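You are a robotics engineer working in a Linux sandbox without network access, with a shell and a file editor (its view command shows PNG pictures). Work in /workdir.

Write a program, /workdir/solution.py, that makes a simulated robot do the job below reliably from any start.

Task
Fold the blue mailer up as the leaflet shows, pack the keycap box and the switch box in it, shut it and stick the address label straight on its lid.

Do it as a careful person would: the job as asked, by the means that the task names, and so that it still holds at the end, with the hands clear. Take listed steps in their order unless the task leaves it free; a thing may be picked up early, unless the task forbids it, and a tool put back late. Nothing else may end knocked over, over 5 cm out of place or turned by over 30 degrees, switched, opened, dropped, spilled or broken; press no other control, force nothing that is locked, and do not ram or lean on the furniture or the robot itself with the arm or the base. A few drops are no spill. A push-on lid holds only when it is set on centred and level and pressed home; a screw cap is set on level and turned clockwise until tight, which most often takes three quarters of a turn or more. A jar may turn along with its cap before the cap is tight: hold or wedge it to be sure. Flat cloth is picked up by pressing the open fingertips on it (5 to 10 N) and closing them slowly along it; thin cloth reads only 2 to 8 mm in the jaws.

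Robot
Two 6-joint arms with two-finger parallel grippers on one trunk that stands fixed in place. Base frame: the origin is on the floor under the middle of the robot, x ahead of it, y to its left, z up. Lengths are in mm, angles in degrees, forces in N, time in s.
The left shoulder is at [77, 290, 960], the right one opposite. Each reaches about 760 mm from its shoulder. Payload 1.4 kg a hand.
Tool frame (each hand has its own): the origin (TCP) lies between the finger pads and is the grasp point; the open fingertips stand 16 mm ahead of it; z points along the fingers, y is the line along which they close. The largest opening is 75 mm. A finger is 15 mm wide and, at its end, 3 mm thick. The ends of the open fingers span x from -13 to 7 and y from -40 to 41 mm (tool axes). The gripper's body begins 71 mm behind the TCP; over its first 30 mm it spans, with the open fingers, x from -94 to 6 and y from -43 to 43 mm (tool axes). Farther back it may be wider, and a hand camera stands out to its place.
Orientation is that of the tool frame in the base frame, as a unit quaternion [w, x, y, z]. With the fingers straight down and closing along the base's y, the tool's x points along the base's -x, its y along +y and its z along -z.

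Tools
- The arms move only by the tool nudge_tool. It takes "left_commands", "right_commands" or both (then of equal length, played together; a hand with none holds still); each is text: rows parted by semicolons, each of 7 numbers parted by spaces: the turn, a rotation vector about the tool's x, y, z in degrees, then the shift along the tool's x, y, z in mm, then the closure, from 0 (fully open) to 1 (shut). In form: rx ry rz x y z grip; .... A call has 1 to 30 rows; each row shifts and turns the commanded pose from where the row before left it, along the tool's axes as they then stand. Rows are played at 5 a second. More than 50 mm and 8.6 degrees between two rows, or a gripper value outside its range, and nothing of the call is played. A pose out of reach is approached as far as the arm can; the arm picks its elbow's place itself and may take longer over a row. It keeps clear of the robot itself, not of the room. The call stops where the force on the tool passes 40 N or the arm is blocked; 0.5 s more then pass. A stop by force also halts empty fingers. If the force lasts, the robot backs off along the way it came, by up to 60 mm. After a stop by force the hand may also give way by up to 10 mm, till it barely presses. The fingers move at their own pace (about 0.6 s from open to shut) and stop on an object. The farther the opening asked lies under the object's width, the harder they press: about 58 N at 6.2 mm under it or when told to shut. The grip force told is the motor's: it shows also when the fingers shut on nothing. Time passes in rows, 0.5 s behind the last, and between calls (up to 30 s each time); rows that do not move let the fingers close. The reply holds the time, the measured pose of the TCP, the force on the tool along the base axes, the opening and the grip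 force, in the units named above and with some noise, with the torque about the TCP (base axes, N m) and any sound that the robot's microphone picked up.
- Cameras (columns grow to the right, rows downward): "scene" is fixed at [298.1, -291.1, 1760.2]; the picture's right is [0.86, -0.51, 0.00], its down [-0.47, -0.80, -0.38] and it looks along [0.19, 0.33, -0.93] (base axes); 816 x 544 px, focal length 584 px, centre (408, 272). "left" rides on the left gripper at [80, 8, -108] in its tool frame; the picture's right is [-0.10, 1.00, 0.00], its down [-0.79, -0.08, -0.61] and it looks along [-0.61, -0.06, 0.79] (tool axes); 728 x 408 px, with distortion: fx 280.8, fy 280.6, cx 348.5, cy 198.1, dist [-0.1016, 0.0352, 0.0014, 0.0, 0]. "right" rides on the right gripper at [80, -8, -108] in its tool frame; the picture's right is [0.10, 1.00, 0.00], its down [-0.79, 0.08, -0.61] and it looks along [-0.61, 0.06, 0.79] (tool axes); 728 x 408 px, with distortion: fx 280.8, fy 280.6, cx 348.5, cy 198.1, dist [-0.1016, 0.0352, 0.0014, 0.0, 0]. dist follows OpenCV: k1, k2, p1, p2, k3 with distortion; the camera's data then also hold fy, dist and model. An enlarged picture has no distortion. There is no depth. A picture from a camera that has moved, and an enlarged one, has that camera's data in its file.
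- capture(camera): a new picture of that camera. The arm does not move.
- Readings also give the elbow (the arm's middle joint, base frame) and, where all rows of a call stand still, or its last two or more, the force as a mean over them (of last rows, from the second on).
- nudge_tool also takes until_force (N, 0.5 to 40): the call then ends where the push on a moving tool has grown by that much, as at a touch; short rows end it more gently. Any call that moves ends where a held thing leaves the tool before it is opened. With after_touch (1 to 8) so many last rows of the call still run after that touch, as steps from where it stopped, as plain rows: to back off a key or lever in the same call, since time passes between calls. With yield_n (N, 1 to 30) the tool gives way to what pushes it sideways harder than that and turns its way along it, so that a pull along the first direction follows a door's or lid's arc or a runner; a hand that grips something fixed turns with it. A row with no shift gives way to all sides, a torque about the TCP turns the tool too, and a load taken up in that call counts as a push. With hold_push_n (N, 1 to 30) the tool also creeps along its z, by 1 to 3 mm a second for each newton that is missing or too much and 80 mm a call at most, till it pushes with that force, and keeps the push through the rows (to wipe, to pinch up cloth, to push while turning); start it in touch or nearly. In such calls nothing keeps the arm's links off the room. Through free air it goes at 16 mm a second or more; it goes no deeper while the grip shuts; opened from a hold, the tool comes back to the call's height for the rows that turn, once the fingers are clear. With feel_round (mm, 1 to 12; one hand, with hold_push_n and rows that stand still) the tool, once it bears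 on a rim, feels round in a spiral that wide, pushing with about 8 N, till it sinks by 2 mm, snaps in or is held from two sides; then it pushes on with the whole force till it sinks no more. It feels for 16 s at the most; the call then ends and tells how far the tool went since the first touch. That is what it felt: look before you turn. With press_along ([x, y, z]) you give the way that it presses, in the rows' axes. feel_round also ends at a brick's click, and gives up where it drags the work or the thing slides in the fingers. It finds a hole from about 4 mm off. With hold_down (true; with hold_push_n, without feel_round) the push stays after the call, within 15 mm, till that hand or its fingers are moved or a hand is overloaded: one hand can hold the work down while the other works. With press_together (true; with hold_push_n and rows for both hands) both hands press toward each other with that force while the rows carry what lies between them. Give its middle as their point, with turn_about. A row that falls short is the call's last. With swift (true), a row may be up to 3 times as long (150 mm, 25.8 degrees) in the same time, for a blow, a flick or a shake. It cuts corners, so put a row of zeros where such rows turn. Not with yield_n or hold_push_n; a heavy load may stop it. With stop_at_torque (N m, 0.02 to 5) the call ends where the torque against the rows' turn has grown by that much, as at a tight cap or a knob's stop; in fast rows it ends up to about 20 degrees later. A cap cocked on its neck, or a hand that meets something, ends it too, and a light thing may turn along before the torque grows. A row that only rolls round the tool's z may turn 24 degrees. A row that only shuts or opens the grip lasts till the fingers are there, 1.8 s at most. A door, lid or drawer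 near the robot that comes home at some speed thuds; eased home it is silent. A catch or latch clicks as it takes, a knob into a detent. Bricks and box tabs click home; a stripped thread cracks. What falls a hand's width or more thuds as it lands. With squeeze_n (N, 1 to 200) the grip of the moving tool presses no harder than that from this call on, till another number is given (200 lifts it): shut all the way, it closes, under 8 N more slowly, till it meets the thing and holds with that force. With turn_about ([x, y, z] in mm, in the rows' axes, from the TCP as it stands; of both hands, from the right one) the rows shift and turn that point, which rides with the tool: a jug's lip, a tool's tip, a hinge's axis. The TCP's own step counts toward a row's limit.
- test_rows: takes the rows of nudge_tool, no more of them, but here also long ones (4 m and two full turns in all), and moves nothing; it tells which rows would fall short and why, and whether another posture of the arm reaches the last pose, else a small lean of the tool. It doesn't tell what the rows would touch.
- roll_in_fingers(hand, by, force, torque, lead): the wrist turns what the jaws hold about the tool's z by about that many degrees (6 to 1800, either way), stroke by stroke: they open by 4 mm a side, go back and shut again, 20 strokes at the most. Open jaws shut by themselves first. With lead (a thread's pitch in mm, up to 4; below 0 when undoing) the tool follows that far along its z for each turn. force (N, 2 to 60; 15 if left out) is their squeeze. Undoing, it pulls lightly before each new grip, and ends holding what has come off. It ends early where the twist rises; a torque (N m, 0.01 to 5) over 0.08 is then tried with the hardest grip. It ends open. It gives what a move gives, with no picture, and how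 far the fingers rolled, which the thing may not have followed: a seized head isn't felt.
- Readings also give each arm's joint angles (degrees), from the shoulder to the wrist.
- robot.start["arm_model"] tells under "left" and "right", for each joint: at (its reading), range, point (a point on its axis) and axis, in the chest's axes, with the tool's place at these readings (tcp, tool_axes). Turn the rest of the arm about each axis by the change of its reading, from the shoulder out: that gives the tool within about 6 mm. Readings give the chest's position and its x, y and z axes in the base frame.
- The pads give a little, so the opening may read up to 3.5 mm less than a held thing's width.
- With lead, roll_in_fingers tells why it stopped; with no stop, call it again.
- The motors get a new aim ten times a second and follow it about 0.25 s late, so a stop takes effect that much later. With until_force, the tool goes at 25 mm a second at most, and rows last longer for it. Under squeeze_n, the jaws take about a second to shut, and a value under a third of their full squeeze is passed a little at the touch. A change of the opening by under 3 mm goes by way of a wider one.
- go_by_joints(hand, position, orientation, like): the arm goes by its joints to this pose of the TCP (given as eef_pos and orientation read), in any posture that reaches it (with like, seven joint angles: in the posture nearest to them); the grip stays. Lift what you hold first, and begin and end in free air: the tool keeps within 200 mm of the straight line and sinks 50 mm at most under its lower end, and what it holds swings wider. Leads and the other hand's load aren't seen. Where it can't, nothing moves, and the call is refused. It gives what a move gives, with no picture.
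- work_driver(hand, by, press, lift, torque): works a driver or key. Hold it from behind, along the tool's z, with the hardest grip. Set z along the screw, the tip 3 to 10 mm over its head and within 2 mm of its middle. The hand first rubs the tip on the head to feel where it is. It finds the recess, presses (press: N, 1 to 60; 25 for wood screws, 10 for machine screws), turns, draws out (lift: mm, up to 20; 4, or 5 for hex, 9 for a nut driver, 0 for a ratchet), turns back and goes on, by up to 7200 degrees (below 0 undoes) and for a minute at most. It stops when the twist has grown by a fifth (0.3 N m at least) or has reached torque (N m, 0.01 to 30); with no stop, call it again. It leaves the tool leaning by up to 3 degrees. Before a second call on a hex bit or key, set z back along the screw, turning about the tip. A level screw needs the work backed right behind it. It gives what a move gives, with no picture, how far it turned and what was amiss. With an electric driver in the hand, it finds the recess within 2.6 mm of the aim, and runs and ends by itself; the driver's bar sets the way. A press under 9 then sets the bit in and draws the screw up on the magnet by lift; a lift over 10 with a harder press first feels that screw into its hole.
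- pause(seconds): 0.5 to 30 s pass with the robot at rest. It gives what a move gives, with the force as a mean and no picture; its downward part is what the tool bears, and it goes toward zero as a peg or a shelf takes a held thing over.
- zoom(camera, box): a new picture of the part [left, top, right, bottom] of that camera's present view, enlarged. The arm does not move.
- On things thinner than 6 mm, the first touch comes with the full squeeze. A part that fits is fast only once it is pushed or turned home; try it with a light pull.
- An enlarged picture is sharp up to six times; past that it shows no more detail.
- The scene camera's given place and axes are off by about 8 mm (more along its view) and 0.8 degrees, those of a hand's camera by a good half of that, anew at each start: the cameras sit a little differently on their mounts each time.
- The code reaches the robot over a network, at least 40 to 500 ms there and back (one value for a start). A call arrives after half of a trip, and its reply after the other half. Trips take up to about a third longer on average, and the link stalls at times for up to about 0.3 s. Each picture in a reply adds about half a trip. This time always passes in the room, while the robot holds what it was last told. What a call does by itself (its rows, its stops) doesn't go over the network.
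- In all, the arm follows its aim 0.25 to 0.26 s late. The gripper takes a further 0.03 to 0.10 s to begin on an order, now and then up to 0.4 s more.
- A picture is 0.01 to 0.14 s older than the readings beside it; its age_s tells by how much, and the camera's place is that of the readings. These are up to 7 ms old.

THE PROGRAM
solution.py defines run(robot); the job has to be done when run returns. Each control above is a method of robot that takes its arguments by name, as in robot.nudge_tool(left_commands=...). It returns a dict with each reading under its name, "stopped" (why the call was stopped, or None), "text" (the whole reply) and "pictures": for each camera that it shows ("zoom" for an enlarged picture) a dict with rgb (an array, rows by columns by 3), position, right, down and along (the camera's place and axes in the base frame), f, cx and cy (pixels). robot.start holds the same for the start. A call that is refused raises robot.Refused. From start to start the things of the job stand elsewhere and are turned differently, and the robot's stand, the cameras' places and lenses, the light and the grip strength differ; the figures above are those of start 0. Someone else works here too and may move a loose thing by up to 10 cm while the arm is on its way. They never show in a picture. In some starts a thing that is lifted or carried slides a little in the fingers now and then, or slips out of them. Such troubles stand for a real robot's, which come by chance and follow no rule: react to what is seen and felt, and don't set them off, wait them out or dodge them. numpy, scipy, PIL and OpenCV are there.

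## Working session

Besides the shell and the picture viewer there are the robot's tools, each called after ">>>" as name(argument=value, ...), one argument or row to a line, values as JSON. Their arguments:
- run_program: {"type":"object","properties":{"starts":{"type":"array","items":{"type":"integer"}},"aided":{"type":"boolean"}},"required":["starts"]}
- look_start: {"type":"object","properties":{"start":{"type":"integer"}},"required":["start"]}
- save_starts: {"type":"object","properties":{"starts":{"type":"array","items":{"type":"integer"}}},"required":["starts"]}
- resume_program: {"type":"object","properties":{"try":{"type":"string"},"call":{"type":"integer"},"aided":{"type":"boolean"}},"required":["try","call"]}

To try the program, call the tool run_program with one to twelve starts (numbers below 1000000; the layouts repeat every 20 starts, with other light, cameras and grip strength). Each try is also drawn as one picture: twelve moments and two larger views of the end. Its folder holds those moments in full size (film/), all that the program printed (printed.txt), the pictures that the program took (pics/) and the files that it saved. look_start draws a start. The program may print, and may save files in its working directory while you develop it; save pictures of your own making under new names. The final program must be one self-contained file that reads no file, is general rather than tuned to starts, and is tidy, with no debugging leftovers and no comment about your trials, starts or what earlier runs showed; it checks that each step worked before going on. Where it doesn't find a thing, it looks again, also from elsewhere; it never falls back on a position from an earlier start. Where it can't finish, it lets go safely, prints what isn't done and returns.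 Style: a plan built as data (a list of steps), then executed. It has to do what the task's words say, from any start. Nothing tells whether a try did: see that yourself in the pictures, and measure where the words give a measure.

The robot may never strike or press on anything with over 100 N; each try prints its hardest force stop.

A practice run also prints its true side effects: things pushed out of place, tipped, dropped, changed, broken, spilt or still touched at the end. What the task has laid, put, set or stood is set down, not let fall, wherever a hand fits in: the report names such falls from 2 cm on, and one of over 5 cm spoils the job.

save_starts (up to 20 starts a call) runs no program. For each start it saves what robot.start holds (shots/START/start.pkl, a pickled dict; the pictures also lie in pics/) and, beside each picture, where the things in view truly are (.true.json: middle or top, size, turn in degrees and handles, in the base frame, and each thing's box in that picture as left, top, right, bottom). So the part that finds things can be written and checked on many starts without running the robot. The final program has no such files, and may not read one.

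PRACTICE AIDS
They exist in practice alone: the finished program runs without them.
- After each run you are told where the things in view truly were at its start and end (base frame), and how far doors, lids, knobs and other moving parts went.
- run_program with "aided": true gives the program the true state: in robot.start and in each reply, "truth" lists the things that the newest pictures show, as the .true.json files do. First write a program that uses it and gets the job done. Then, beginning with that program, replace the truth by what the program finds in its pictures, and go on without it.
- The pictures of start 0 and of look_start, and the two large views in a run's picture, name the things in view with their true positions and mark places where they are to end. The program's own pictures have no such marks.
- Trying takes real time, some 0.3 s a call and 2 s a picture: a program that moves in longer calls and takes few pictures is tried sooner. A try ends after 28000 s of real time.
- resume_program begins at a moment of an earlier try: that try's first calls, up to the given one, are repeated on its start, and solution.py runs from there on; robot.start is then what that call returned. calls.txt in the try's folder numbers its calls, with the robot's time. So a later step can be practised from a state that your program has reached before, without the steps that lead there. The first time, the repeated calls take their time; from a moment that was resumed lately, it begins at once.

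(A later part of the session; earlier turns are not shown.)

>>> run_program(
  starts=[95,81,88,89,82,63,64,85,92,53,76,78],
  aided=true,
)

```text
start 95: the program ran to its end; ended at 1276 s after 726 calls; force stops 0; side effects: none; picture: runs/134_start95/film.png
truly, at the start (base frame, mm): blue mailer middle [294.0, 21.0, 741.0], turned -68.0 degrees; keycap box middle [425.0, 252.0, 748.0], turned 174.0 degrees; blue mailer inside top [298.0, 22.0, 743.0], turned -68.0 degrees; switch box middle [215.0, -161.0, 748.0], turned 30.0 degrees; address label middle [431.0, -185.0, 815.0], turned -96.0 degrees; blue mailer right wall top middle [347.0, -110.0, 741.0], turned to -0.0 degrees (shut 90.0, open 0.0); blue mailer right outer wall middle [335.0, -80.0, 741.0], turned to -0.0 degrees (shut 90.0, open 0.0); blue mailer right inner wall middle [359.0, -139.0, 741.0], turned to -0.0 degrees (shut 90.0, open 0.0); blue mailer right front ear middle [260.0, -100.0, 741.0], turned to -0.0 degrees (shut 90.0, open 0.0); blue mailer right back ear middle [403.0, -42.0, 741.0], turned to 0.0 degrees (shut 90.0, open 0.0); label feeder middle [474.0, -189.0, 777.0], turned -96.0 degrees; blue mailer front wall middle [221.0, -9.0, 741.0], turned to 0.0 degrees (shut 90.0, open 0.0); blue mailer left back ear middle [329.0, 141.0, 741.0], turned to 0.0 degrees (shut 90.0, open 0.0); blue mailer left outer wall middle [253.0, 122.0, 741.0], turned to -0.0 degrees (shut 90.0, open 0.0); blue mailer left wall top middle [241.0, 151.0, 741.0], turned to -0.0 degrees (shut 90.0, open 0.0); blue mailer left inner wall middle [229.0, 180.0, 741.0], turned to -0.0 degrees (shut 90.0, open 0.0)
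truly, at the end (base frame, mm): blue mailer middle [429.0, 49.0, 741.0], turned -118.0 degrees; blue mailer inside top [433.0, 47.0, 743.0], turned -118.0 degrees; address label middle [417.0, 26.0, 797.0], turned -118.0 degrees; red plug middle [293.0, 364.0, 748.0], turned 90.0 degrees; blue plug middle [341.0, 364.0, 748.0], turned 90.0 degrees; yellow plug middle [245.0, 388.0, 748.0], turned 90.0 degrees; green plug middle [197.0, 388.0, 748.0], turned 90.0 degrees; chip heat sink middle [445.0, -495.0, 748.0], turned -90.0 degrees; processor middle [445.0, -565.0, 757.0], turned -90.0 degrees; processor rest middle [445.0, -565.0, 747.0], turned -90.0 degrees; label feeder middle [474.0, -189.0, 777.0], turned -96.0 degrees; cooler fan middle [555.0, -475.0, 747.0], turned -90.0 degrees; blue mailer left wall top middle [465.0, 117.0, 799.0], turned to 86.8 degrees (shut 90.0, open 0.0); blue mailer left front ear middle [439.0, 130.0, 769.0], turned to 89.4 degrees (shut 90.0, open 0.0); processor cooler middle [555.0, -565.0, 761.0], turned -90.0 degrees; blue mailer left outer wall middle [466.0, 120.0, 770.0], turned to 89.5 degrees (shut 90.0, open 0.0)
truly, parts that move: blue mailer right wall top turns from 90 (shut) to 0 (open) degrees: -0 at the start, -0.1 to 97.3 on the way, 88.4 at the end; blue mailer right outer wall turns from 90 (shut) to 0 (open) degrees: -0 at the start, -4.7 to 90.5 on the way, 89.5 at the end; blue mailer right inner wall turns from 90 (shut) to 0 (open) degrees: -0 at the start, -0 to 112.4 on the way, 90.9 at the end; blue mailer right front ear turns from 90 (shut) to 0 (open) degrees: -0 at the start, -29.5 to 164.1 on the way, 89.4 at the end; blue mailer right back ear turns from 90 (shut) to 0 (open) degrees: 0 at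 the start, -3 to 148.6 on the way, 89.4 at the end; blue mailer front wall turns from 90 (shut) to 0 (open) degrees: 0 at the start, -0.6 to 147.3 on the way, 89.2 at the end; blue mailer left back ear turns from 90 (shut) to 0 (open) degrees: 0 at the start, -1.2 to 162.6 on the way, 89.4 at the end; blue mailer left outer wall turns from 90 (shut) to 0 (open) degrees: -0 at the start, -0.1 to 91.3 on the way, 89.5 at the end

start 81: the program ran to its end; ended at 1124 s after 558 calls; force stops 0; side effects: none; picture: runs/134_start81/film.png
truly, at the start (base frame, mm): blue mailer middle [301.0, 117.0, 741.0], turned -98.0 degrees; keycap box middle [474.0, 331.0, 748.0], turned 14.0 degrees; blue mailer inside top [305.0, 116.0, 743.0], turned -98.0 degrees; switch box middle [236.0, -167.0, 748.0], turned -58.0 degrees; address label middle [356.0, -173.0, 815.0], turned -61.0 degrees; blue mailer right wall top middle [281.0, -23.0, 741.0], turned to -0.0 degrees (shut 90.0, open 0.0); blue mailer right inner wall middle [277.0, -53.0, 741.0], turned to -0.0 degrees (shut 90.0, open 0.0); blue mailer right outer wall middle [285.0, 9.0, 741.0], turned to -0.0 degrees (shut 90.0, open 0.0); blue mailer left outer wall middle [316.0, 225.0, 741.0], turned to -0.0 degrees (shut 90.0, open 0.0); blue mailer left front ear middle [238.0, 226.0, 741.0], turned to -0.0 degrees (shut 90.0, open 0.0); blue mailer front wall middle [223.0, 128.0, 741.0], turned to 0.0 degrees (shut 90.0, open 0.0); blue mailer left wall top middle [320.0, 256.0, 741.0], turned to -0.0 degrees (shut 90.0, open 0.0); blue mailer right front ear middle [210.0, 30.0, 741.0], turned to -0.0 degrees (shut 90.0, open 0.0); blue mailer left back ear middle [391.0, 204.0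, 741.0], turned to 0.0 degrees (shut 90.0, open 0.0); blue mailer right back ear middle [364.0, 8.0, 741.0], turned to 0.0 degrees (shut 90.0, open 0.0); blue mailer back wall middle [379.0, 106.0, 741.0], turned to -0.0 degrees (shut 90.0, open 0.0)
truly, at the end (base frame, mm): blue mailer middle [410.0, 55.0, 741.0], turned -61.0 degrees; address label middle [416.0, 33.0, 798.0], turned -62.0 degrees; blue plug middle [341.0, 464.0, 748.0], turned 90.0 degrees; red plug middle [293.0, 464.0, 748.0], turned 90.0 degrees; chip heat sink middle [445.0, -395.0, 748.0], turned -90.0 degrees; processor middle [445.0, -465.0, 757.0], turned -90.0 degrees; yellow plug middle [245.0, 488.0, 748.0], turned 90.0 degrees; processor rest middle [445.0, -465.0, 747.0], turned -90.0 degrees; green plug middle [197.0, 488.0, 748.0], turned 90.0 degrees; blue mailer left wall top middle [372.0, 122.0, 799.0], turned to 83.1 degrees (shut 90.0, open 0.0); label feeder middle [393.0, -152.0, 777.0], turned -61.0 degrees; processor cooler middle [555.0, -465.0, 761.0], turned -90.0 degrees; blue mailer left outer wall middle [371.0, 125.0, 770.0], turned to 89.5 degrees (shut 90.0, open 0.0); cooler fan middle [555.0, -375.0, 747.0], turned -90.0 degrees; blue mailer left inner wall middle [374.0, 118.0, 772.0], turned to 96.1 degrees (shut 90.0, open 0.0); blue mailer left lid wing middle [378.0, 114.0, 776.0], turned to 93.6 degrees (shut 90.0, open 0.0)
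truly, parts that move: blue mailer right wall top turns from 90 (shut) to 0 (open) degrees: -0 at the start, -0 to 87.6 on the way, 83.2 at the end; blue mailer right inner wall turns from 90 (shut) to 0 (open) degrees: -0 at the start, -0 to 112.4 on the way, 96.1 at the end; blue mailer right outer wall turns from 90 (shut) to 0 (open) degrees: -0 at the start, -5.7 to 91.3 on the way, 89.5 at the end; blue mailer left outer wall turns from 90 (shut) to 0 (open) degrees: -0 at the start, -0 to 91.3 on the way, 89.5 at the end; blue mailer left front ear turns from 90 (shut) to 0 (open) degrees: -0 at the start, -13.9 to 163.1 on the way, 89.4 at the end; blue mailer front wall turns from 90 (shut) to 0 (open) degrees: 0 at the start, 0 to 141.5 on the way, 89.1 at the end; blue mailer left wall top turns from 90 (shut) to 0 (open) degrees: -0 at the start, -0.1 to 90.9 on the way, 83.1 at the end; blue mailer right front ear turns from 90 (shut) to 0 (open) degrees: -0 at the start, -13.9 to 160.4 on the way, 89.4 at the end

start 88: the program ran to its end; ended at 1090 s after 570 calls; force stops 1, the hardest at 40 N; side effects: none; picture: runs/134_start88/film.png
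truly, at the start (base frame, mm): blue mailer middle [345.0, 106.0, 741.0], turned -128.0 degrees; keycap box middle [542.0, 237.0, 748.0], turned 1.0 degrees; blue mailer inside top [348.0, 104.0, 743.0], turned -128.0 degrees; switch box middle [242.0, -207.0, 748.0], turned -69.0 degrees; address label middle [375.0, -178.0, 815.0], turned -120.0 degrees; blue mailer left front ear middle [345.0, 232.0, 741.0], turned to -0.0 degrees (shut 90.0, open 0.0); blue mailer left outer wall middle [412.0, 192.0, 741.0], turned to -0.0 degrees (shut 90.0, open 0.0); blue mailer left wall top middle [432.0, 217.0, 741.0], turned to -0.0 degrees (shut 90.0, open 0.0); blue mailer left inner wall middle [451.0, 241.0, 741.0], turned to -0.0 degrees (shut 90.0, open 0.0); blue mailer front wall middle [283.0, 154.0, 741.0], turned to 0.0 degrees (shut 90.0, open 0.0); label feeder middle [413.0, -200.0, 777.0], turned -120.0 degrees; blue mailer left back ear middle [467.0, 136.0, 741.0], turned to 0.0 degrees (shut 90.0, open 0.0); blue mailer right inner wall middle [240.0, -29.0, 741.0], turned to -0.0 degrees (shut 90.0, open 0.0); blue mailer right back ear middle [346.0, -20.0, 741.0], turned to 0.0 degrees (shut 90.0, open 0.0); blue mailer right lid wing middle [414.0, -61.0, 741.0], turned to 0.0 degrees (shut 90.0, open 0.0); blue mailer right wall top middle [259.0, -5.0, 741.0], turned to -0.0 degrees (shut 90.0, open 0.0)
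truly, at the end (base frame, mm): blue mailer middle [425.0, 66.0, 741.0], turned -66.0 degrees; address label middle [431.0, 46.0, 798.0], turned -67.0 degrees; blue plug middle [341.0, 414.0, 748.0], turned 90.0 degrees; red plug middle [293.0, 414.0, 748.0], turned 90.0 degrees; yellow plug middle [245.0, 438.0, 748.0], turned 90.0 degrees; green plug middle [197.0, 438.0, 748.0], turned 90.0 degrees; chip heat sink middle [445.0, -445.0, 748.0], turned -90.0 degrees; processor middle [445.0, -515.0, 757.0], turned -90.0 degrees; label feeder middle [413.0, -200.0, 777.0], turned -120.0 degrees; processor rest middle [445.0, -515.0, 747.0], turned -90.0 degrees; blue mailer left wall top middle [394.0, 136.0, 799.0], turned to 82.0 degrees (shut 90.0, open 0.0); blue mailer left outer wall middle [392.0, 139.0, 770.0], turned to 89.6 degrees (shut 90.0, open 0.0); cooler fan middle [555.0, -425.0, 747.0], turned -90.0 degrees; blue mailer left inner wall middle [395.0, 133.0, 772.0], turned to 97.2 degrees (shut 90.0, open 0.0); blue mailer left lid wing middle [398.0, 129.0, 776.0], turned to 89.5 degrees (shut 90.0, open 0.0); blue mailer left front ear middle [367.0, 124.0, 769.0], turned to 89.5 degrees (shut 90.0, open 0.0)
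truly, parts that move: blue mailer left front ear turns from 90 (shut) to 0 (open) degrees: -0 at the start, -28.6 to 164.3 on the way, 89.5 at the end; blue mailer left outer wall turns from 90 (shut) to 0 (open) degrees: -0 at the start, -0 to 90.7 on the way, 89.6 at the end; blue mailer left wall top turns from 90 (shut) to 0 (open) degrees: -0 at the start, -0 to 97.4 on the way, 82 at the end; blue mailer left inner wall turns from 90 (shut) to 0 (open) degrees: -0 at the start, -0 to 109.5 on the way, 97.2 at the end; blue mailer front wall turns from 90 (shut) to 0 (open) degrees: 0 at the start, 0 to 147.2 on the way, 89.1 at the end; blue mailer left back ear turns from 90 (shut) to 0 (open) degrees: 0 at the start, -0.9 to 154.1 on the way, 89.4 at the end; blue mailer right inner wall turns from 90 (shut) to 0 (open) degrees: -0 at the start, -0 to 109.8 on the way, 95 at the end; blue mailer right back ear turns from 90 (shut) to 0 (open) degrees: 0 at the start, -6.3 to 140.9 on the way, 89.4 at the end

start 89: the program ran to its end; ended at 1159 s after 641 calls; force stops 0; side effects: none; picture: runs/134_start89/film.png
truly, at the start (base frame, mm): blue mailer middle [317.0, 11.0, 741.0], turned -77.0 degrees; keycap box middle [559.0, 189.0, 748.0], turned 117.0 degrees; blue mailer inside top [321.0, 12.0, 743.0], turned -77.0 degrees; switch box middle [251.0, -333.0, 748.0], turned 101.0 degrees; address label middle [383.0, -243.0, 815.0], turned -101.0 degrees; label feeder middle [425.0, -252.0, 777.0], turned -101.0 degrees; blue mailer left outer wall middle [293.0, 117.0, 741.0], turned to -0.0 degrees (shut 90.0, open 0.0); blue mailer right inner wall middle [355.0, -157.0, 741.0], turned to -0.0 degrees (shut 90.0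, open 0.0); blue mailer left wall top middle [286.0, 148.0, 741.0], turned to -0.0 degrees (shut 90.0, open 0.0); blue mailer left back ear middle [371.0, 124.0, 741.0], turned to 0.0 degrees (shut 90.0, open 0.0); blue mailer right wall top middle [348.0, -127.0, 741.0], turned to -0.0 degrees (shut 90.0, open 0.0); blue mailer left inner wall middle [279.0, 178.0, 741.0], turned to -0.0 degrees (shut 90.0, open 0.0); blue mailer left front ear middle [220.0, 90.0, 741.0], turned to -0.0 degrees (shut 90.0, open 0.0); blue mailer back wall middle [395.0, 28.0, 741.0], turned to -0.0 degrees (shut 90.0, open 0.0); blue mailer right outer wall middle [341.0, -96.0, 741.0], turned to -0.0 degrees (shut 90.0, open 0.0); blue mailer front wall middle [241.0, -7.0, 741.0], turned to 0.0 degrees (shut 90.0, open 0.0)
truly, at the end (base frame, mm): blue mailer middle [449.0, 63.0, 741.0], turned -59.0 degrees; blue mailer inside top [452.0, 65.0, 743.0], turned -59.0 degrees; address label middle [457.0, 49.0, 798.0], turned -59.0 degrees; red plug middle [295.0, 327.0, 748.0], turned 100.0 degrees; blue plug middle [341.0, 314.0, 748.0], turned 90.0 degrees; yellow plug middle [245.0, 338.0, 748.0], turned 90.0 degrees; green plug middle [197.0, 338.0, 748.0], turned 90.0 degrees; label feeder middle [425.0, -252.0, 777.0], turned -101.0 degrees; chip heat sink middle [445.0, -545.0, 748.0], turned -90.0 degrees; blue mailer left wall top middle [409.0, 129.0, 799.0], turned to 84.2 degrees (shut 90.0, open 0.0); processor middle [445.0, -615.0, 757.0], turned -90.0 degrees; blue mailer left outer wall middle [408.0, 132.0, 770.0], turned to 89.5 degrees (shut 90.0, open 0.0); blue mailer left inner wall middle [411.0, 126.0, 772.0], turned to 95.1 degrees (shut 90.0, open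 0.0); blue mailer left lid wing middle [415.0, 123.0, 776.0], turned to 88.9 degrees (shut 90.0, open 0.0); processor rest middle [445.0, -615.0, 747.0], turned -90.0 degrees; blue mailer left front ear middle [385.0, 115.0, 769.0], turned to 89.5 degrees (shut 90.0, open 0.0)
truly, parts that move: blue mailer left outer wall turns from 90 (shut) to 0 (open) degrees: -0 at the start, -1 to 91.3 on the way, 89.5 at the end; blue mailer right inner wall turns from 90 (shut) to 0 (open) degrees: -0 at the start, -0 to 110.5 on the way, 91.3 at the end; blue mailer left wall top turns from 90 (shut) to 0 (open) degrees: -0 at the start, -0.1 to 93.9 on the way, 84.2 at the end; blue mailer left back ear turns from 90 (shut) to 0 (open) degrees: 0 at the start, -1.4 to 152.4 on the way, 89.4 at the end; blue mailer right wall top turns from 90 (shut) to 0 (open) degrees: -0 at the start, -0 to 96.9 on the way, 88 at the end; blue mailer left inner wall turns from 90 (shut) to 0 (open) degrees: -0 at the start, -0 to 111.5 on the way, 95.1 at the end; blue mailer left front ear turns from 90 (shut) to 0 (open) degrees: -0 at the start, -20.5 to 163.8 on the way, 89.5 at the end; blue mailer back wall turns from 90 (shut) to 0 (open) degrees: -0 at the start, -0 to 138 on the way, 90.9 at the end

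start 82: the program ran to its end; ended at 192 s after 126 calls; force stops 0; side effects: none; picture: runs/134_start82/film.png
truly, at the start (base frame, mm): blue mailer middle [239.0, 103.0, 741.0], turned -79.0 degrees; keycap box middle [356.0, 335.0, 748.0], turned 178.0 degrees; blue mailer inside top [243.0, 104.0, 743.0], turned -79.0 degrees; switch box middle [217.0, -183.0, 748.0], turned 100.0 degrees; address label middle [354.0, -130.0, 815.0], turned -121.0 degrees; label feeder middle [390.0, -152.0, 777.0], turned -121.0 degrees; blue mailer left lid wing middle [376.0, 220.0, 741.0], turned to 0.0 degrees (shut 90.0, open 0.0); blue mailer right inner wall middle [271.0, -66.0, 741.0], turned to -0.0 degrees (shut 90.0, open 0.0); blue mailer right wall top middle [266.0, -35.0, 741.0], turned to -0.0 degrees (shut 90.0, open 0.0); blue mailer left back ear middle [297.0, 215.0, 741.0], turned to 0.0 degrees (shut 90.0, open 0.0); blue mailer right outer wall middle [260.0, -4.0, 741.0], turned to -0.0 degrees (shut 90.0, open 0.0); blue mailer right back ear middle [334.0, 20.0, 741.0], turned to 0.0 degrees (shut 90.0, open 0.0); blue mailer lid middle [393.0, 132.0, 741.0], turned to -0.0 degrees (shut 90.0, open 0.0); blue mailer left wall top middle [213.0, 241.0, 741.0], turned to -0.0 degrees (shut 90.0, open 0.0); blue mailer left outer wall middle [219.0, 210.0, 741.0], turned to -0.0 degrees (shut 90.0, open 0.0); blue mailer back wall middle [317.0, 118.0, 741.0], turned to -0.0 degrees (shut 90.0, open 0.0)
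truly, at the end (base frame, mm): blue mailer middle [188.0, 110.0, 742.0], turned -78.0 degrees; keycap box middle [356.0, 335.0, 748.0], turned 178.0 degrees; blue mailer inside top [192.0, 110.0, 743.0], turned -78.0 degrees; switch box middle [217.0, -183.0, 748.0], turned 100.0 degrees; address label middle [354.0, -130.0, 815.0], turned -121.0 degrees; red plug middle [293.0, 464.0, 748.0], turned 90.0 degrees; blue plug middle [341.0, 464.0, 748.0], turned 90.0 degrees; yellow plug middle [245.0, 488.0, 748.0], turned 90.0 degrees; chip heat sink middle [445.0, -395.0, 748.0], turned -90.0 degrees; processor middle [445.0, -465.0, 757.0], turned -90.0 degrees; green plug middle [197.0, 488.0, 748.0], turned 90.0 degrees; processor rest middle [445.0, -465.0, 747.0], turned -90.0 degrees; blue mailer left lid wing middle [323.0, 230.0, 742.0], turned to 0.3 degrees (shut 90.0, open 0.0); blue mailer left back ear middle [244.0, 223.0, 742.0], turned to 0.2 degrees (shut 90.0, open 0.0); blue mailer left inner wall middle [153.0, 278.0, 742.0], turned to -0.0 degrees (shut 90.0, open 0.0); blue mailer left wall top middle [159.0, 247.0, 742.0], turned to -0.0 degrees (shut 90.0, open 0.0)
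truly, parts that move: blue mailer left lid wing turns from 90 (shut) to 0 (open) degrees: 0 at the start, 0 to 0.3 on the way, 0.3 at the end; blue mailer right inner wall turns from 90 (shut) to 0 (open) degrees: -0 at the start, -0 to -0 on the way, -0 at the end; blue mailer right wall top turns from 90 (shut) to 0 (open) degrees: -0 at the start, -0 to -0 on the way, -0 at the end; blue mailer left back ear turns from 90 (shut) to 0 (open) degrees: 0 at the start, 0 to 0.2 on the way, 0.2 at the end; blue mailer right outer wall turns from 90 (shut) to 0 (open) degrees: -0 at the start, -0 to 0.2 on the way, 0.1 at the end; blue mailer right back ear turns from 90 (shut) to 0 (open) degrees: 0 at the start, 0 to 0.3 on the way, 0.3 at the end; blue mailer lid turns from 90 (shut) to 0 (open) degrees: -0 at the start, -0.3 to -0 on the way, -0 at the end; blue mailer left wall top turns from 90 (shut) to 0 (open) degrees: -0 at the start, -0 to -0 on the way, -0 at the end

start 63: the program ran to its end; ended at 972 s after 482 calls; force stops 0; side effects: none; picture: runs/134_start63/film.png
truly, at the start (base frame, mm): blue mailer middle [391.0, 103.0, 742.0], turned -64.0 degrees; keycap box middle [572.0, 274.0, 751.0], turned 71.0 degrees; blue mailer inside top [395.0, 104.0, 743.0], turned -64.0 degrees; switch box middle [284.0, -122.0, 748.0], turned 158.0 degrees; address label middle [489.0, -210.0, 815.0], turned -68.0 degrees; blue mailer left outer wall middle [343.0, 201.0, 742.0], turned to 0.0 degrees (shut 90.0, open 0.0); blue mailer left wall top middle [329.0, 229.0, 742.0], turned to -0.0 degrees (shut 90.0, open 0.0); blue mailer left inner wall middle [315.0, 257.0, 742.0], turned to -0.0 degrees (shut 90.0, open 0.0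); blue mailer right front ear middle [365.0, -20.0, 742.0], turned to -0.0 degrees (shut 90.0, open 0.0); blue mailer left front ear middle [278.0, 157.0, 741.0], turned to 0.0 degrees (shut 90.0, open 0.0); blue mailer left back ear middle [417.0, 226.0, 742.0], turned to 0.0 degrees (shut 90.0, open 0.0); blue mailer front wall middle [320.0, 68.0, 741.0], turned to 0.0 degrees (shut 90.0, open 0.0); blue mailer back wall middle [462.0, 137.0, 742.0], turned to 0.0 degrees (shut 90.0, open 0.0); blue mailer right wall top middle [453.0, -24.0, 742.0], turned to -0.0 degrees (shut 90.0, open 0.0); blue mailer right inner wall middle [467.0, -52.0, 742.0], turned to -0.0 degrees (shut 90.0, open 0.0); blue mailer right outer wall middle [439.0, 5.0, 742.0], turned to -0.0 degrees (shut 90.0, open 0.0)
truly, at the end (base frame, mm): blue mailer middle [407.0, 46.0, 741.0], turned -58.0 degrees; address label middle [420.0, 28.0, 798.0], turned -58.0 degrees; red plug middle [343.0, 414.0, 748.0], turned 90.0 degrees; yellow plug middle [295.0, 438.0, 748.0], turned 90.0 degrees; green plug middle [247.0, 438.0, 748.0], turned 90.0 degrees; blue plug middle [391.0, 414.0, 748.0], turned 90.0 degrees; chip heat sink middle [495.0, -445.0, 748.0], turned -90.0 degrees; processor middle [495.0, -515.0, 757.0], turned -90.0 degrees; processor rest middle [495.0, -515.0, 747.0], turned -90.0 degrees; blue mailer left wall top middle [365.0, 111.0, 799.0], turned to 79.6 degrees (shut 90.0, open 0.0); label feeder middle [529.0, -194.0, 777.0], turned -68.0 degrees; blue mailer left outer wall middle [364.0, 114.0, 770.0], turned to 89.6 degrees (shut 90.0, open 0.0); blue mailer left inner wall middle [368.0, 108.0, 772.0], turned to 99.6 degrees (shut 90.0, open 0.0); blue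 mailer left lid wing middle [372.0, 103.0, 776.0], turned to 94.8 degrees (shut 90.0, open 0.0); blue mailer left front ear middle [340.0, 95.0, 770.0], turned to 89.4 degrees (shut 90.0, open 0.0); cooler fan middle [605.0, -425.0, 747.0], turned -90.0 degrees
truly, parts that move: blue mailer left outer wall turns from 90 (shut) to 0 (open) degrees: 0 at the start, 0 to 91.9 on the way, 89.6 at the end; blue mailer left wall top turns from 90 (shut) to 0 (open) degrees: -0 at the start, -0 to 80.3 on the way, 79.6 at the end; blue mailer left inner wall turns from 90 (shut) to 0 (open) degrees: -0 at the start, -0 to 111.8 on the way, 99.6 at the end; blue mailer right front ear turns from 90 (shut) to 0 (open) degrees: -0 at the start, -16.5 to 163.8 on the way, 89.4 at the end; blue mailer left front ear turns from 90 (shut) to 0 (open) degrees: 0 at the start, -16.5 to 162.2 on the way, 89.4 at the end; blue mailer left back ear turns from 90 (shut) to 0 (open) degrees: 0 at the start, -0.9 to 166.7 on the way, 89.5 at the end; blue mailer front wall turns from 90 (shut) to 0 (open) degrees: 0 at the start, 0 to 142.3 on the way, 87.1 at the end; blue mailer back wall turns from 90 (shut) to 0 (open) degrees: 0 at the start, -0.2 to 138.5 on the way, 91.3 at the end

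start 64: the program ran to its end; ended at 898 s after 494 calls; force stops 0; side effects: none; picture: runs/134_start64/film.png
truly, at the start (base frame, mm): blue mailer middle [325.0, -43.0, 741.0], turned -59.0 degrees; keycap box middle [476.0, 233.0, 748.0], turned -90.0 degrees; blue mailer inside top [329.0, -41.0, 743.0], turned -59.0 degrees; switch box middle [267.0, -240.0, 748.0], turned -54.0 degrees; address label middle [514.0, -192.0, 815.0], turned -79.0 degrees; blue mailer left back ear middle [341.0, 82.0, 741.0], turned to 0.0 degrees (shut 90.0, open 0.0); blue mailer right front ear middle [310.0, -168.0, 741.0], turned to -0.0 degrees (shut 90.0, open 0.0); blue mailer right wall top middle [398.0, -164.0, 741.0], turned to -0.0 degrees (shut 90.0, open 0.0); blue mailer right outer wall middle [381.0, -136.0, 741.0], turned to -0.0 degrees (shut 90.0, open 0.0); blue mailer right inner wall middle [414.0, -190.0, 741.0], turned to -0.0 degrees (shut 90.0, open 0.0); blue mailer left wall top middle [253.0, 78.0, 741.0], turned to -0.0 degrees (shut 90.0, open 0.0); blue mailer left outer wall middle [269.0, 50.0, 741.0], turned to -0.0 degrees (shut 90.0, open 0.0); blue mailer left inner wall middle [237.0, 104.0, 741.0], turned to -0.0 degrees (shut 90.0, open 0.0); blue mailer left lid wing middle [413.0, 115.0, 741.0], turned to 0.0 degrees (shut 90.0, open 0.0); blue mailer back wall middle [393.0, -2.0, 741.0], turned to -0.0 degrees (shut 90.0, open 0.0); blue mailer right back ear middle [443.0, -88.0, 741.0], turned to 0.0 degrees (shut 90.0, open 0.0)
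truly, at the end (base frame, mm): blue mailer middle [397.0, 81.0, 741.0], turned -65.0 degrees; address label middle [407.0, 62.0, 798.0], turned -64.0 degrees; yellow plug middle [295.0, 388.0, 748.0], turned 90.0 degrees; red plug middle [343.0, 364.0, 748.0], turned 90.0 degrees; green plug middle [247.0, 388.0, 748.0], turned 90.0 degrees; blue plug middle [391.0, 364.0, 748.0], turned 90.0 degrees; blue mailer left wall top middle [364.0, 151.0, 799.0], turned to 80.4 degrees (shut 90.0, open 0.0); chip heat sink middle [495.0, -495.0, 748.0], turned -90.0 degrees; blue mailer left outer wall middle [363.0, 154.0, 770.0], turned to 89.6 degrees (shut 90.0, open 0.0); blue mailer left inner wall middle [366.0, 148.0, 772.0], turned to 98.8 degrees (shut 90.0, open 0.0); blue mailer left lid wing middle [369.0, 144.0, 776.0], turned to 90.2 degrees (shut 90.0, open 0.0); blue mailer left front ear middle [338.0, 138.0, 769.0], turned to 89.5 degrees (shut 90.0, open 0.0); processor middle [495.0, -565.0, 757.0], turned -90.0 degrees; processor rest middle [495.0, -565.0, 747.0], turned -90.0 degrees; blue mailer lid middle [398.0, 82.0, 796.0], turned to 92.1 degrees (shut 90.0, open 0.0); label feeder middle [557.0, -184.0, 777.0], turned -79.0 degrees
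truly, parts that move: blue mailer left back ear turns from 90 (shut) to 0 (open) degrees: 0 at the start, -0.9 to 158.4 on the way, 89.4 at the end; blue mailer right front ear turns from 90 (shut) to 0 (open) degrees: -0 at the start, -27.9 to 163 on the way, 89.5 at the end; blue mailer right wall top turns from 90 (shut) to 0 (open) degrees: -0 at the start, -0 to 86.8 on the way, 85.7 at the end; blue mailer right outer wall turns from 90 (shut) to 0 (open) degrees: -0 at the start, -0.3 to 90.5 on the way, 89.5 at the end; blue mailer right inner wall turns from 90 (shut) to 0 (open) degrees: -0 at the start, -0 to 112.2 on the way, 93.6 at the end; blue mailer left wall top turns from 90 (shut) to 0 (open) degrees: -0 at the start, -0.1 to 82.1 on the way, 80.4 at the end; blue mailer left outer wall turns from 90 (shut) to 0 (open) degrees: -0 at the start, -0 to 91 on the way, 89.6 at the end; blue mailer left inner wall turns from 90 (shut) to 0 (open) degrees: -0 at the start, -0 to 109.4 on the way, 98.8 at the end

start 85: the program ran to its end; ended at 857 s after 481 calls; force stops 0; side effects: none; picture: runs/134_start85/film.png
truly, at the start (base frame, mm): blue mailer middle [430.0, -76.0, 741.0], turned -67.0 degrees; keycap box middle [578.0, 202.0, 748.0], turned -137.0 degrees; blue mailer inside top [434.0, -74.0, 743.0], turned -67.0 degrees; switch box middle [422.0, -321.0, 748.0], turned -163.0 degrees; address label middle [590.0, -292.0, 815.0], turned -96.0 degrees; blue mailer left inner wall middle [362.0, 82.0, 741.0], turned to -0.0 degrees (shut 90.0, open 0.0); blue mailer left wall top middle [374.0, 54.0, 741.0], turned to -0.0 degrees (shut 90.0, open 0.0); blue mailer left outer wall middle [387.0, 24.0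, 741.0], turned to -0.0 degrees (shut 90.0, open 0.0); blue mailer left front ear middle [320.0, -16.0, 741.0], turned to -0.0 degrees (shut 90.0, open 0.0); blue mailer left back ear middle [462.0, 46.0, 741.0], turned to 0.0 degrees (shut 90.0, open 0.0); blue mailer front wall middle [358.0, -107.0, 741.0], turned to 0.0 degrees (shut 90.0, open 0.0); blue mailer right front ear middle [398.0, -197.0, 741.0], turned to -0.0 degrees (shut 90.0, open 0.0); blue mailer back wall middle [503.0, -44.0, 741.0], turned to -0.0 degrees (shut 90.0, open 0.0); blue mailer left lid wing middle [539.0, 69.0, 741.0], turned to 0.0 degrees (shut 90.0, open 0.0); blue mailer right outer wall middle [473.0, -176.0, 741.0], turned to -0.0 degrees (shut 90.0, open 0.0); blue mailer right wall top middle [486.0, -205.0, 741.0], turned to -0.0 degrees (shut 90.0, open 0.0)
truly, at the end (base frame, mm): blue mailer middle [398.0, 83.0, 741.0], turned -53.0 degrees; address label middle [405.0, 65.0, 798.0], turned -53.0 degrees; green plug middle [347.0, 338.0, 748.0], turned 90.0 degrees; yellow plug middle [395.0, 338.0, 748.0], turned 90.0 degrees; red plug middle [443.0, 314.0, 748.0], turned 90.0 degrees; blue mailer left wall top middle [351.0, 145.0, 799.0], turned to 83.9 degrees (shut 90.0, open 0.0); blue plug middle [491.0, 314.0, 748.0], turned 90.0 degrees; blue mailer left outer wall middle [349.0, 147.0, 770.0], turned to 89.5 degrees (shut 90.0, open 0.0); blue mailer left inner wall middle [353.0, 142.0, 772.0], turned to 95.4 degrees (shut 90.0, open 0.0); blue mailer left lid wing middle [358.0, 137.0, 776.0], turned to 94.6 degrees (shut 90.0, open 0.0); blue mailer left front ear middle [328.0, 127.0, 769.0], turned to 89.4 degrees (shut 90.0, open 0.0); blue mailer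 lid middle [398.0, 83.0, 796.0], turned to 91.4 degrees (shut 90.0, open 0.0); blue mailer back wall middle [438.0, 113.0, 770.0], turned to 91.3 degrees (shut 90.0, open 0.0); label feeder middle [633.0, -296.0, 777.0], turned -96.0 degrees; chip heat sink middle [595.0, -545.0, 748.0], turned -90.0 degrees; blue mailer tuck flap middle [360.0, 54.0, 769.0], turned to 88.2 degrees (shut 90.0, open 0.0)
truly, parts that move: blue mailer left inner wall turns from 90 (shut) to 0 (open) degrees: -0 at the start, -0 to 110 on the way, 95.4 at the end; blue mailer left wall top turns from 90 (shut) to 0 (open) degrees: -0 at the start, -0.1 to 84.8 on the way, 83.9 at the end; blue mailer left outer wall turns from 90 (shut) to 0 (open) degrees: -0 at the start, -0.1 to 91 on the way, 89.5 at the end; blue mailer left front ear turns from 90 (shut) to 0 (open) degrees: -0 at the start, -23 to 162.4 on the way, 89.4 at the end; blue mailer left back ear turns from 90 (shut) to 0 (open) degrees: 0 at the start, -0.9 to 153 on the way, 89.4 at the end; blue mailer front wall turns from 90 (shut) to 0 (open) degrees: 0 at the start, 0 to 144.6 on the way, 89.1 at the end; blue mailer right front ear turns from 90 (shut) to 0 (open) degrees: -0 at the start, -23 to 164.8 on the way, 89.5 at the end; blue mailer back wall turns from 90 (shut) to 0 (open) degrees: -0 at the start, -0.1 to 138.4 on the way, 91.3 at the end

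start 92: the program ran to its end; ended at 929 s after 541 calls; force stops 1, the hardest at 40 N; side effects: none; picture: runs/134_start92/film.png
truly, at the start (base frame, mm): blue mailer middle [474.0, 69.0, 741.0], turned -104.0 degrees; keycap box middle [702.0, 215.0, 748.0], turned -111.0 degrees; blue mailer inside top [478.0, 68.0, 743.0], turned -104.0 degrees; switch box middle [477.0, -209.0, 748.0], turned 69.0 degrees; address label middle [623.0, -270.0, 815.0], turned -67.0 degrees; green plug middle [347.0, 388.0, 748.0], turned 90.0 degrees; yellow plug middle [395.0, 388.0, 748.0], turned 90.0 degrees; red plug middle [443.0, 364.0, 748.0], turned 90.0 degrees; blue plug middle [491.0, 364.0, 748.0], turned 90.0 degrees; processor middle [595.0, -565.0, 757.0], turned -90.0 degrees; chip heat sink middle [595.0, -495.0, 748.0], turned -90.0 degrees; processor rest middle [595.0, -565.0, 747.0], turned -90.0 degrees; blue mailer left inner wall middle [517.0, 236.0, 741.0], turned to -0.0 degrees (shut 90.0, open 0.0); blue mailer left front ear middle [424.0, 184.0, 741.0], turned to -0.0 degrees (shut 90.0, open 0.0); blue mailer left wall top middle [509.0, 206.0, 741.0], turned to -0.0 degrees (shut 90.0, open 0.0); processor cooler middle [705.0, -565.0, 761.0], turned -90.0 degrees
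truly, at the end (base frame, mm): blue mailer middle [443.0, 78.0, 741.0], turned -54.0 degrees; address label middle [454.0, 53.0, 798.0], turned -54.0 degrees; green plug middle [347.0, 388.0, 748.0], turned 90.0 degrees; yellow plug middle [395.0, 388.0, 748.0], turned 90.0 degrees; red plug middle [443.0, 364.0, 748.0], turned 90.0 degrees; blue plug middle [491.0, 364.0, 748.0], turned 90.0 degrees; blue mailer left wall top middle [398.0, 140.0, 799.0], turned to 80.2 degrees (shut 90.0, open 0.0); blue mailer left outer wall middle [396.0, 143.0, 770.0], turned to 89.6 degrees (shut 90.0, open 0.0); blue mailer left inner wall middle [400.0, 137.0, 772.0], turned to 99.0 degrees (shut 90.0, open 0.0); blue mailer left lid wing middle [404.0, 134.0, 776.0], turned to 90.9 degrees (shut 90.0, open 0.0); blue mailer left front ear middle [374.0, 123.0, 769.0], turned to 89.5 degrees (shut 90.0, open 0.0); chip heat sink middle [595.0, -495.0, 748.0], turned -90.0 degrees; blue mailer lid middle [444.0, 78.0, 796.0], turned to 91.3 degrees (shut 90.0, open 0.0); blue mailer back wall middle [484.0, 108.0, 770.0], turned to 91.3 degrees (shut 90.0, open 0.0); processor middle [595.0, -565.0, 757.0], turned -90.0 degrees; processor rest middle [595.0, -565.0, 747.0], turned -90.0 degrees
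truly, parts that move: blue mailer left inner wall turns from 90 (shut) to 0 (open) degrees: -0 at the start, -0 to 109.8 on the way, 99 at the end; blue mailer left front ear turns from 90 (shut) to 0 (open) degrees: -0 at the start, -17.9 to 165.6 on the way, 89.5 at the end; blue mailer left wall top turns from 90 (shut) to 0 (open) degrees: -0 at the start, -0 to 89.8 on the way, 80.2 at the end; blue mailer left outer wall turns from 90 (shut) to 0 (open) degrees: -0 at the start, -0.7 to 91.7 on the way, 89.6 at the end; blue mailer right inner wall turns from 90 (shut) to 0 (open) degrees: -0 at the start, -0 to 109.7 on the way, 93.9 at the end; blue mailer front wall turns from 90 (shut) to 0 (open) degrees: 0 at the start, 0 to 142.8 on the way, 88.8 at the end; blue mailer back wall turns from 90 (shut) to 0 (open) degrees: -0 at the start, -0.1 to 97.7 on the way, 91.3 at the end; blue mailer left back ear turns from 90 (shut) to 0 (open) degrees: 0 at the start, -5.9 to 159.8 on the way, 89.4 at the end

start 53: the program ran to its end; ended at 1200 s after 571 calls; force stops 0; side effects: none; picture: runs/134_start53/film.png
truly, at the start (base frame, mm): blue mailer middle [295.0, -7.0, 741.0], turned -107.0 degrees; keycap box middle [516.0, 125.0, 748.0], turned 123.0 degrees; blue mailer inside top [299.0, -8.0, 743.0], turned -107.0 degrees; switch box middle [297.0, -249.0, 748.0], turned 137.0 degrees; address label middle [456.0, -246.0, 815.0], turned -74.0 degrees; blue mailer left outer wall middle [328.0, 97.0, 741.0], turned to -0.0 degrees (shut 90.0, open 0.0); blue mailer left wall top middle [338.0, 128.0, 741.0], turned to -0.0 degrees (shut 90.0, open 0.0); blue mailer left inner wall middle [347.0, 157.0, 741.0],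 turned to -0.0 degrees (shut 90.0, open 0.0); blue mailer left front ear middle [251.0, 111.0, 741.0], turned to -0.0 degrees (shut 90.0, open 0.0); blue mailer left back ear middle [399.0, 64.0, 741.0], turned to 0.0 degrees (shut 90.0, open 0.0); blue mailer front wall middle [220.0, 17.0, 741.0], turned to 0.0 degrees (shut 90.0, open 0.0); blue mailer back wall middle [371.0, -30.0, 741.0], turned to -0.0 degrees (shut 90.0, open 0.0); blue mailer right inner wall middle [244.0, -171.0, 741.0], turned to -0.0 degrees (shut 90.0, open 0.0); blue mailer left lid wing middle [472.0, 32.0, 741.0], turned to 0.0 degrees (shut 90.0, open 0.0); blue mailer right wall top middle [253.0, -141.0, 741.0], turned to -0.0 degrees (shut 90.0, open 0.0); blue mailer right outer wall middle [263.0, -111.0, 741.0], turned to -0.0 degrees (shut 90.0, open 0.0)
truly, at the end (base frame, mm): blue mailer middle [419.0, 72.0, 741.0], turned -84.0 degrees; address label middle [422.0, 52.0, 798.0], turned -85.0 degrees; yellow plug middle [295.0, 388.0, 748.0], turned 90.0 degrees; red plug middle [343.0, 364.0, 748.0], turned 90.0 degrees; green plug middle [247.0, 388.0, 748.0], turned 90.0 degrees; blue plug middle [391.0, 364.0, 748.0], turned 90.0 degrees; chip heat sink middle [495.0, -495.0, 748.0], turned -90.0 degrees; blue mailer left wall top middle [410.0, 148.0, 798.0], turned to 93.0 degrees (shut 90.0, open 0.0); processor middle [495.0, -565.0, 757.0], turned -90.0 degrees; blue mailer left outer wall middle [410.0, 152.0, 770.0], turned to 89.5 degrees (shut 90.0, open 0.0); processor rest middle [495.0, -565.0, 747.0], turned -90.0 degrees; blue mailer left inner wall middle [411.0, 145.0, 770.0], turned to 86.2 degrees (shut 90.0, open 0.0); blue mailer left lid wing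 middle [413.0, 140.0, 776.0], turned to 91.6 degrees (shut 90.0, open 0.0); label feeder middle [497.0, -234.0, 777.0], turned -74.0 degrees; blue mailer lid middle [420.0, 72.0, 796.0], turned to 92.4 degrees (shut 90.0, open 0.0); cooler fan middle [605.0, -475.0, 747.0], turned -90.0 degrees
truly, parts that move: blue mailer left outer wall turns from 90 (shut) to 0 (open) degrees: -0 at the start, -0.1 to 91.1 on the way, 89.5 at the end; blue mailer left wall top turns from 90 (shut) to 0 (open) degrees: -0 at the start, -0 to 95 on the way, 93 at the end; blue mailer left inner wall turns from 90 (shut) to 0 (open) degrees: -0 at the start, -0 to 110.2 on the way, 86.2 at the end; blue mailer left front ear turns from 90 (shut) to 0 (open) degrees: -0 at the start, -24.8 to 164.4 on the way, 89.4 at the end; blue mailer left back ear turns from 90 (shut) to 0 (open) degrees: 0 at the start, -6.1 to 161 on the way, 89.4 at the end; blue mailer front wall turns from 90 (shut) to 0 (open) degrees: 0 at the start, 0 to 145.3 on the way, 89.8 at the end; blue mailer back wall turns from 90 (shut) to 0 (open) degrees: -0 at the start, -0.1 to 138.8 on the way, 90.3 at the end; blue mailer right inner wall turns from 90 (shut) to 0 (open) degrees: -0 at the start, -0 to 110.2 on the way, 89.9 at the end

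start 76: the program ran to its end; ended at 965 s after 487 calls; force stops 0; side effects: none; picture: runs/134_start76/film.png
truly, at the start (base frame, mm): blue mailer middle [410.0, 18.0, 741.0], turned -62.0 degrees; keycap box middle [628.0, 242.0, 748.0], turned -110.0 degrees; blue mailer inside top [413.0, 20.0, 743.0], turned -62.0 degrees; switch box middle [400.0, -291.0, 748.0], turned 157.0 degrees; address label middle [600.0, -189.0, 815.0], turned -68.0 degrees; blue mailer left front ear middle [295.0, 70.0, 741.0], turned to -0.0 degrees (shut 90.0, open 0.0); blue mailer left outer wall middle [359.0, 115.0, 741.0], turned to -0.0 degrees (shut 90.0, open 0.0); blue mailer left wall top middle [345.0, 143.0, 741.0], turned to -0.0 degrees (shut 90.0, open 0.0); blue mailer left inner wall middle [330.0, 171.0, 741.0], turned to -0.0 degrees (shut 90.0, open 0.0); blue mailer front wall middle [340.0, -18.0, 741.0], turned to 0.0 degrees (shut 90.0, open 0.0); blue mailer right front ear middle [387.0, -105.0, 741.0], turned to -0.0 degrees (shut 90.0, open 0.0); blue mailer left back ear middle [433.0, 142.0, 741.0], turned to 0.0 degrees (shut 90.0, open 0.0); blue mailer back wall middle [480.0, 55.0, 741.0], turned to -0.0 degrees (shut 90.0, open 0.0); blue mailer right outer wall middle [460.0, -78.0, 741.0], turned to -0.0 degrees (shut 90.0, open 0.0); blue mailer right wall top middle [475.0, -106.0, 741.0], turned to -0.0 degrees (shut 90.0, open 0.0); blue mailer right inner wall middle [489.0, -134.0, 741.0], turned to -0.0 degrees (shut 90.0, open 0.0)
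truly, at the end (base frame, mm): blue mailer middle [396.0, 72.0, 741.0], turned -59.0 degrees; address label middle [406.0, 53.0, 798.0], turned -60.0 degrees; green plug middle [347.0, 388.0, 748.0], turned 90.0 degrees; yellow plug middle [395.0, 388.0, 748.0], turned 90.0 degrees; red plug middle [443.0, 364.0, 748.0], turned 90.0 degrees; blue plug middle [491.0, 364.0, 748.0], turned 90.0 degrees; blue mailer left wall top middle [356.0, 138.0, 799.0], turned to 85.4 degrees (shut 90.0, open 0.0); blue mailer left outer wall middle [355.0, 141.0, 770.0], turned to 89.5 degrees (shut 90.0, open 0.0); blue mailer left inner wall middle [358.0, 135.0, 771.0], turned to 93.8 degrees (shut 90.0, open 0.0); blue mailer left lid wing middle [362.0, 131.0, 776.0], turned to 92.3 degrees (shut 90.0, open 0.0); blue mailer left front ear middle [332.0, 123.0, 769.0], turned to 89.4 degrees (shut 90.0, open 0.0); blue mailer lid middle [396.0, 72.0, 796.0], turned to 91.4 degrees (shut 90.0, open 0.0); chip heat sink middle [595.0, -495.0, 748.0], turned -90.0 degrees; blue mailer back wall middle [439.0, 98.0, 770.0], turned to 91.3 degrees (shut 90.0, open 0.0); processor middle [595.0, -565.0, 757.0], turned -90.0 degrees; blue mailer tuck flap middle [355.0, 47.0, 769.0], turned to 88.2 degrees (shut 90.0, open 0.0)
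truly, parts that move: blue mailer left front ear turns from 90 (shut) to 0 (open) degrees: -0 at the start, -18.6 to 162.3 on the way, 89.4 at the end; blue mailer left outer wall turns from 90 (shut) to 0 (open) degrees: -0 at the start, -0 to 91.4 on the way, 89.5 at the end; blue mailer left wall top turns from 90 (shut) to 0 (open) degrees: -0 at the start, -0.1 to 89.7 on the way, 85.4 at the end; blue mailer left inner wall turns from 90 (shut) to 0 (open) degrees: -0 at the start, -0 to 109.9 on the way, 93.8 at the end; blue mailer front wall turns from 90 (shut) to 0 (open) degrees: 0 at the start, 0 to 143.1 on the way, 89 at the end; blue mailer right front ear turns from 90 (shut) to 0 (open) degrees: -0 at the start, -18.6 to 164.8 on the way, 89.4 at the end; blue mailer left back ear turns from 90 (shut) to 0 (open) degrees: 0 at the start, -1 to 152 on the way, 89.4 at the end; blue mailer back wall turns from 90 (shut) to 0 (open) degrees: -0 at the start, -0.1 to 138.2 on the way, 91.3 at the end

start 78: the program ran to its end; ended at 1084 s after 542 calls; force stops 0; side effects: none; picture: runs/134_start78/film.png
truly, at the start (base frame, mm): blue mailer middle [321.0, 25.0, 741.0], turned -71.0 degrees; keycap box middle [460.0, 270.0, 748.0], turned -4.0 degrees; blue mailer inside top [324.0, 26.0, 743.0], turned -71.0 degrees; switch box middle [276.0, -189.0, 748.0], turned -133.0 degrees; address label middle [519.0, -200.0, 815.0], turned -73.0 degrees; blue mailer right inner wall middle [378.0, -137.0, 741.0], turned to -0.0 degrees (shut 90.0, open 0.0); blue mailer right wall top middle [367.0, -108.0, 741.0], turned to -0.0 degrees (shut 90.0, open 0.0); blue mailer left outer wall middle [284.0, 128.0, 741.0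], turned to -0.0 degrees (shut 90.0, open 0.0); blue mailer left wall top middle [274.0, 158.0, 741.0], turned to -0.0 degrees (shut 90.0, open 0.0); blue mailer left back ear middle [361.0, 144.0, 741.0], turned to 0.0 degrees (shut 90.0, open 0.0); blue mailer left inner wall middle [263.0, 187.0, 741.0], turned to -0.0 degrees (shut 90.0, open 0.0); blue mailer right outer wall middle [357.0, -78.0, 741.0], turned to -0.0 degrees (shut 90.0, open 0.0); label feeder middle [560.0, -188.0, 777.0], turned -73.0 degrees; blue mailer right front ear middle [280.0, -94.0, 741.0], turned to -0.0 degrees (shut 90.0, open 0.0); blue mailer left front ear middle [215.0, 93.0, 741.0], turned to -0.0 degrees (shut 90.0, open 0.0); blue mailer right back ear middle [427.0, -42.0, 741.0], turned to 0.0 degrees (shut 90.0, open 0.0)
truly, at the end (base frame, mm): blue mailer middle [427.0, 57.0, 741.0], turned -63.0 degrees; blue mailer inside top [430.0, 59.0, 743.0], turned -63.0 degrees; address label middle [436.0, 34.0, 798.0], turned -63.0 degrees; yellow plug middle [295.0, 388.0, 748.0], turned 90.0 degrees; red plug middle [343.0, 364.0, 748.0], turned 90.0 degrees; green plug middle [247.0, 388.0, 748.0], turned 90.0 degrees; blue plug middle [391.0, 364.0, 748.0], turned 90.0 degrees; chip heat sink middle [495.0, -495.0, 748.0], turned -90.0 degrees; blue mailer left wall top middle [391.0, 125.0, 799.0], turned to 82.1 degrees (shut 90.0, open 0.0); processor middle [495.0, -565.0, 757.0], turned -90.0 degrees; processor rest middle [495.0, -565.0, 747.0], turned -90.0 degrees; blue mailer left outer wall middle [390.0, 128.0, 770.0], turned to 89.6 degrees (shut 90.0, open 0.0); blue mailer left inner wall middle [393.0, 122.0, 772.0], turned to 97.1 degrees (shut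 90.0, open 0.0); blue mailer left lid wing middle [396.0, 118.0, 776.0], turned to 92.8 degrees (shut 90.0, open 0.0); blue mailer left front ear middle [366.0, 112.0, 769.0], turned to 89.4 degrees (shut 90.0, open 0.0); label feeder middle [560.0, -188.0, 777.0], turned -73.0 degrees
truly, parts that move: blue mailer right inner wall turns from 90 (shut) to 0 (open) degrees: -0 at the start, -0 to 111.4 on the way, 100.1 at the end; blue mailer right wall top turns from 90 (shut) to 0 (open) degrees: -0 at the start, -0 to 82.3 on the way, 79 at the end; blue mailer left outer wall turns from 90 (shut) to 0 (open) degrees: -0 at the start, -0 to 91.1 on the way, 89.6 at the end; blue mailer left wall top turns from 90 (shut) to 0 (open) degrees: -0 at the start, -0 to 95.7 on the way, 82.1 at the end; blue mailer left back ear turns from 90 (shut) to 0 (open) degrees: 0 at the start, -0.9 to 147.1 on the way, 89.4 at the end; blue mailer left inner wall turns from 90 (shut) to 0 (open) degrees: -0 at the start, -0 to 110.8 on the way, 97.1 at the end; blue mailer right outer wall turns from 90 (shut) to 0 (open) degrees: -0 at the start, -0.8 to 90.5 on the way, 89.6 at the end; blue mailer right front ear turns from 90 (shut) to 0 (open) degrees: -0 at the start, -29.1 to 163.6 on the way, 89.5 at the end
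```

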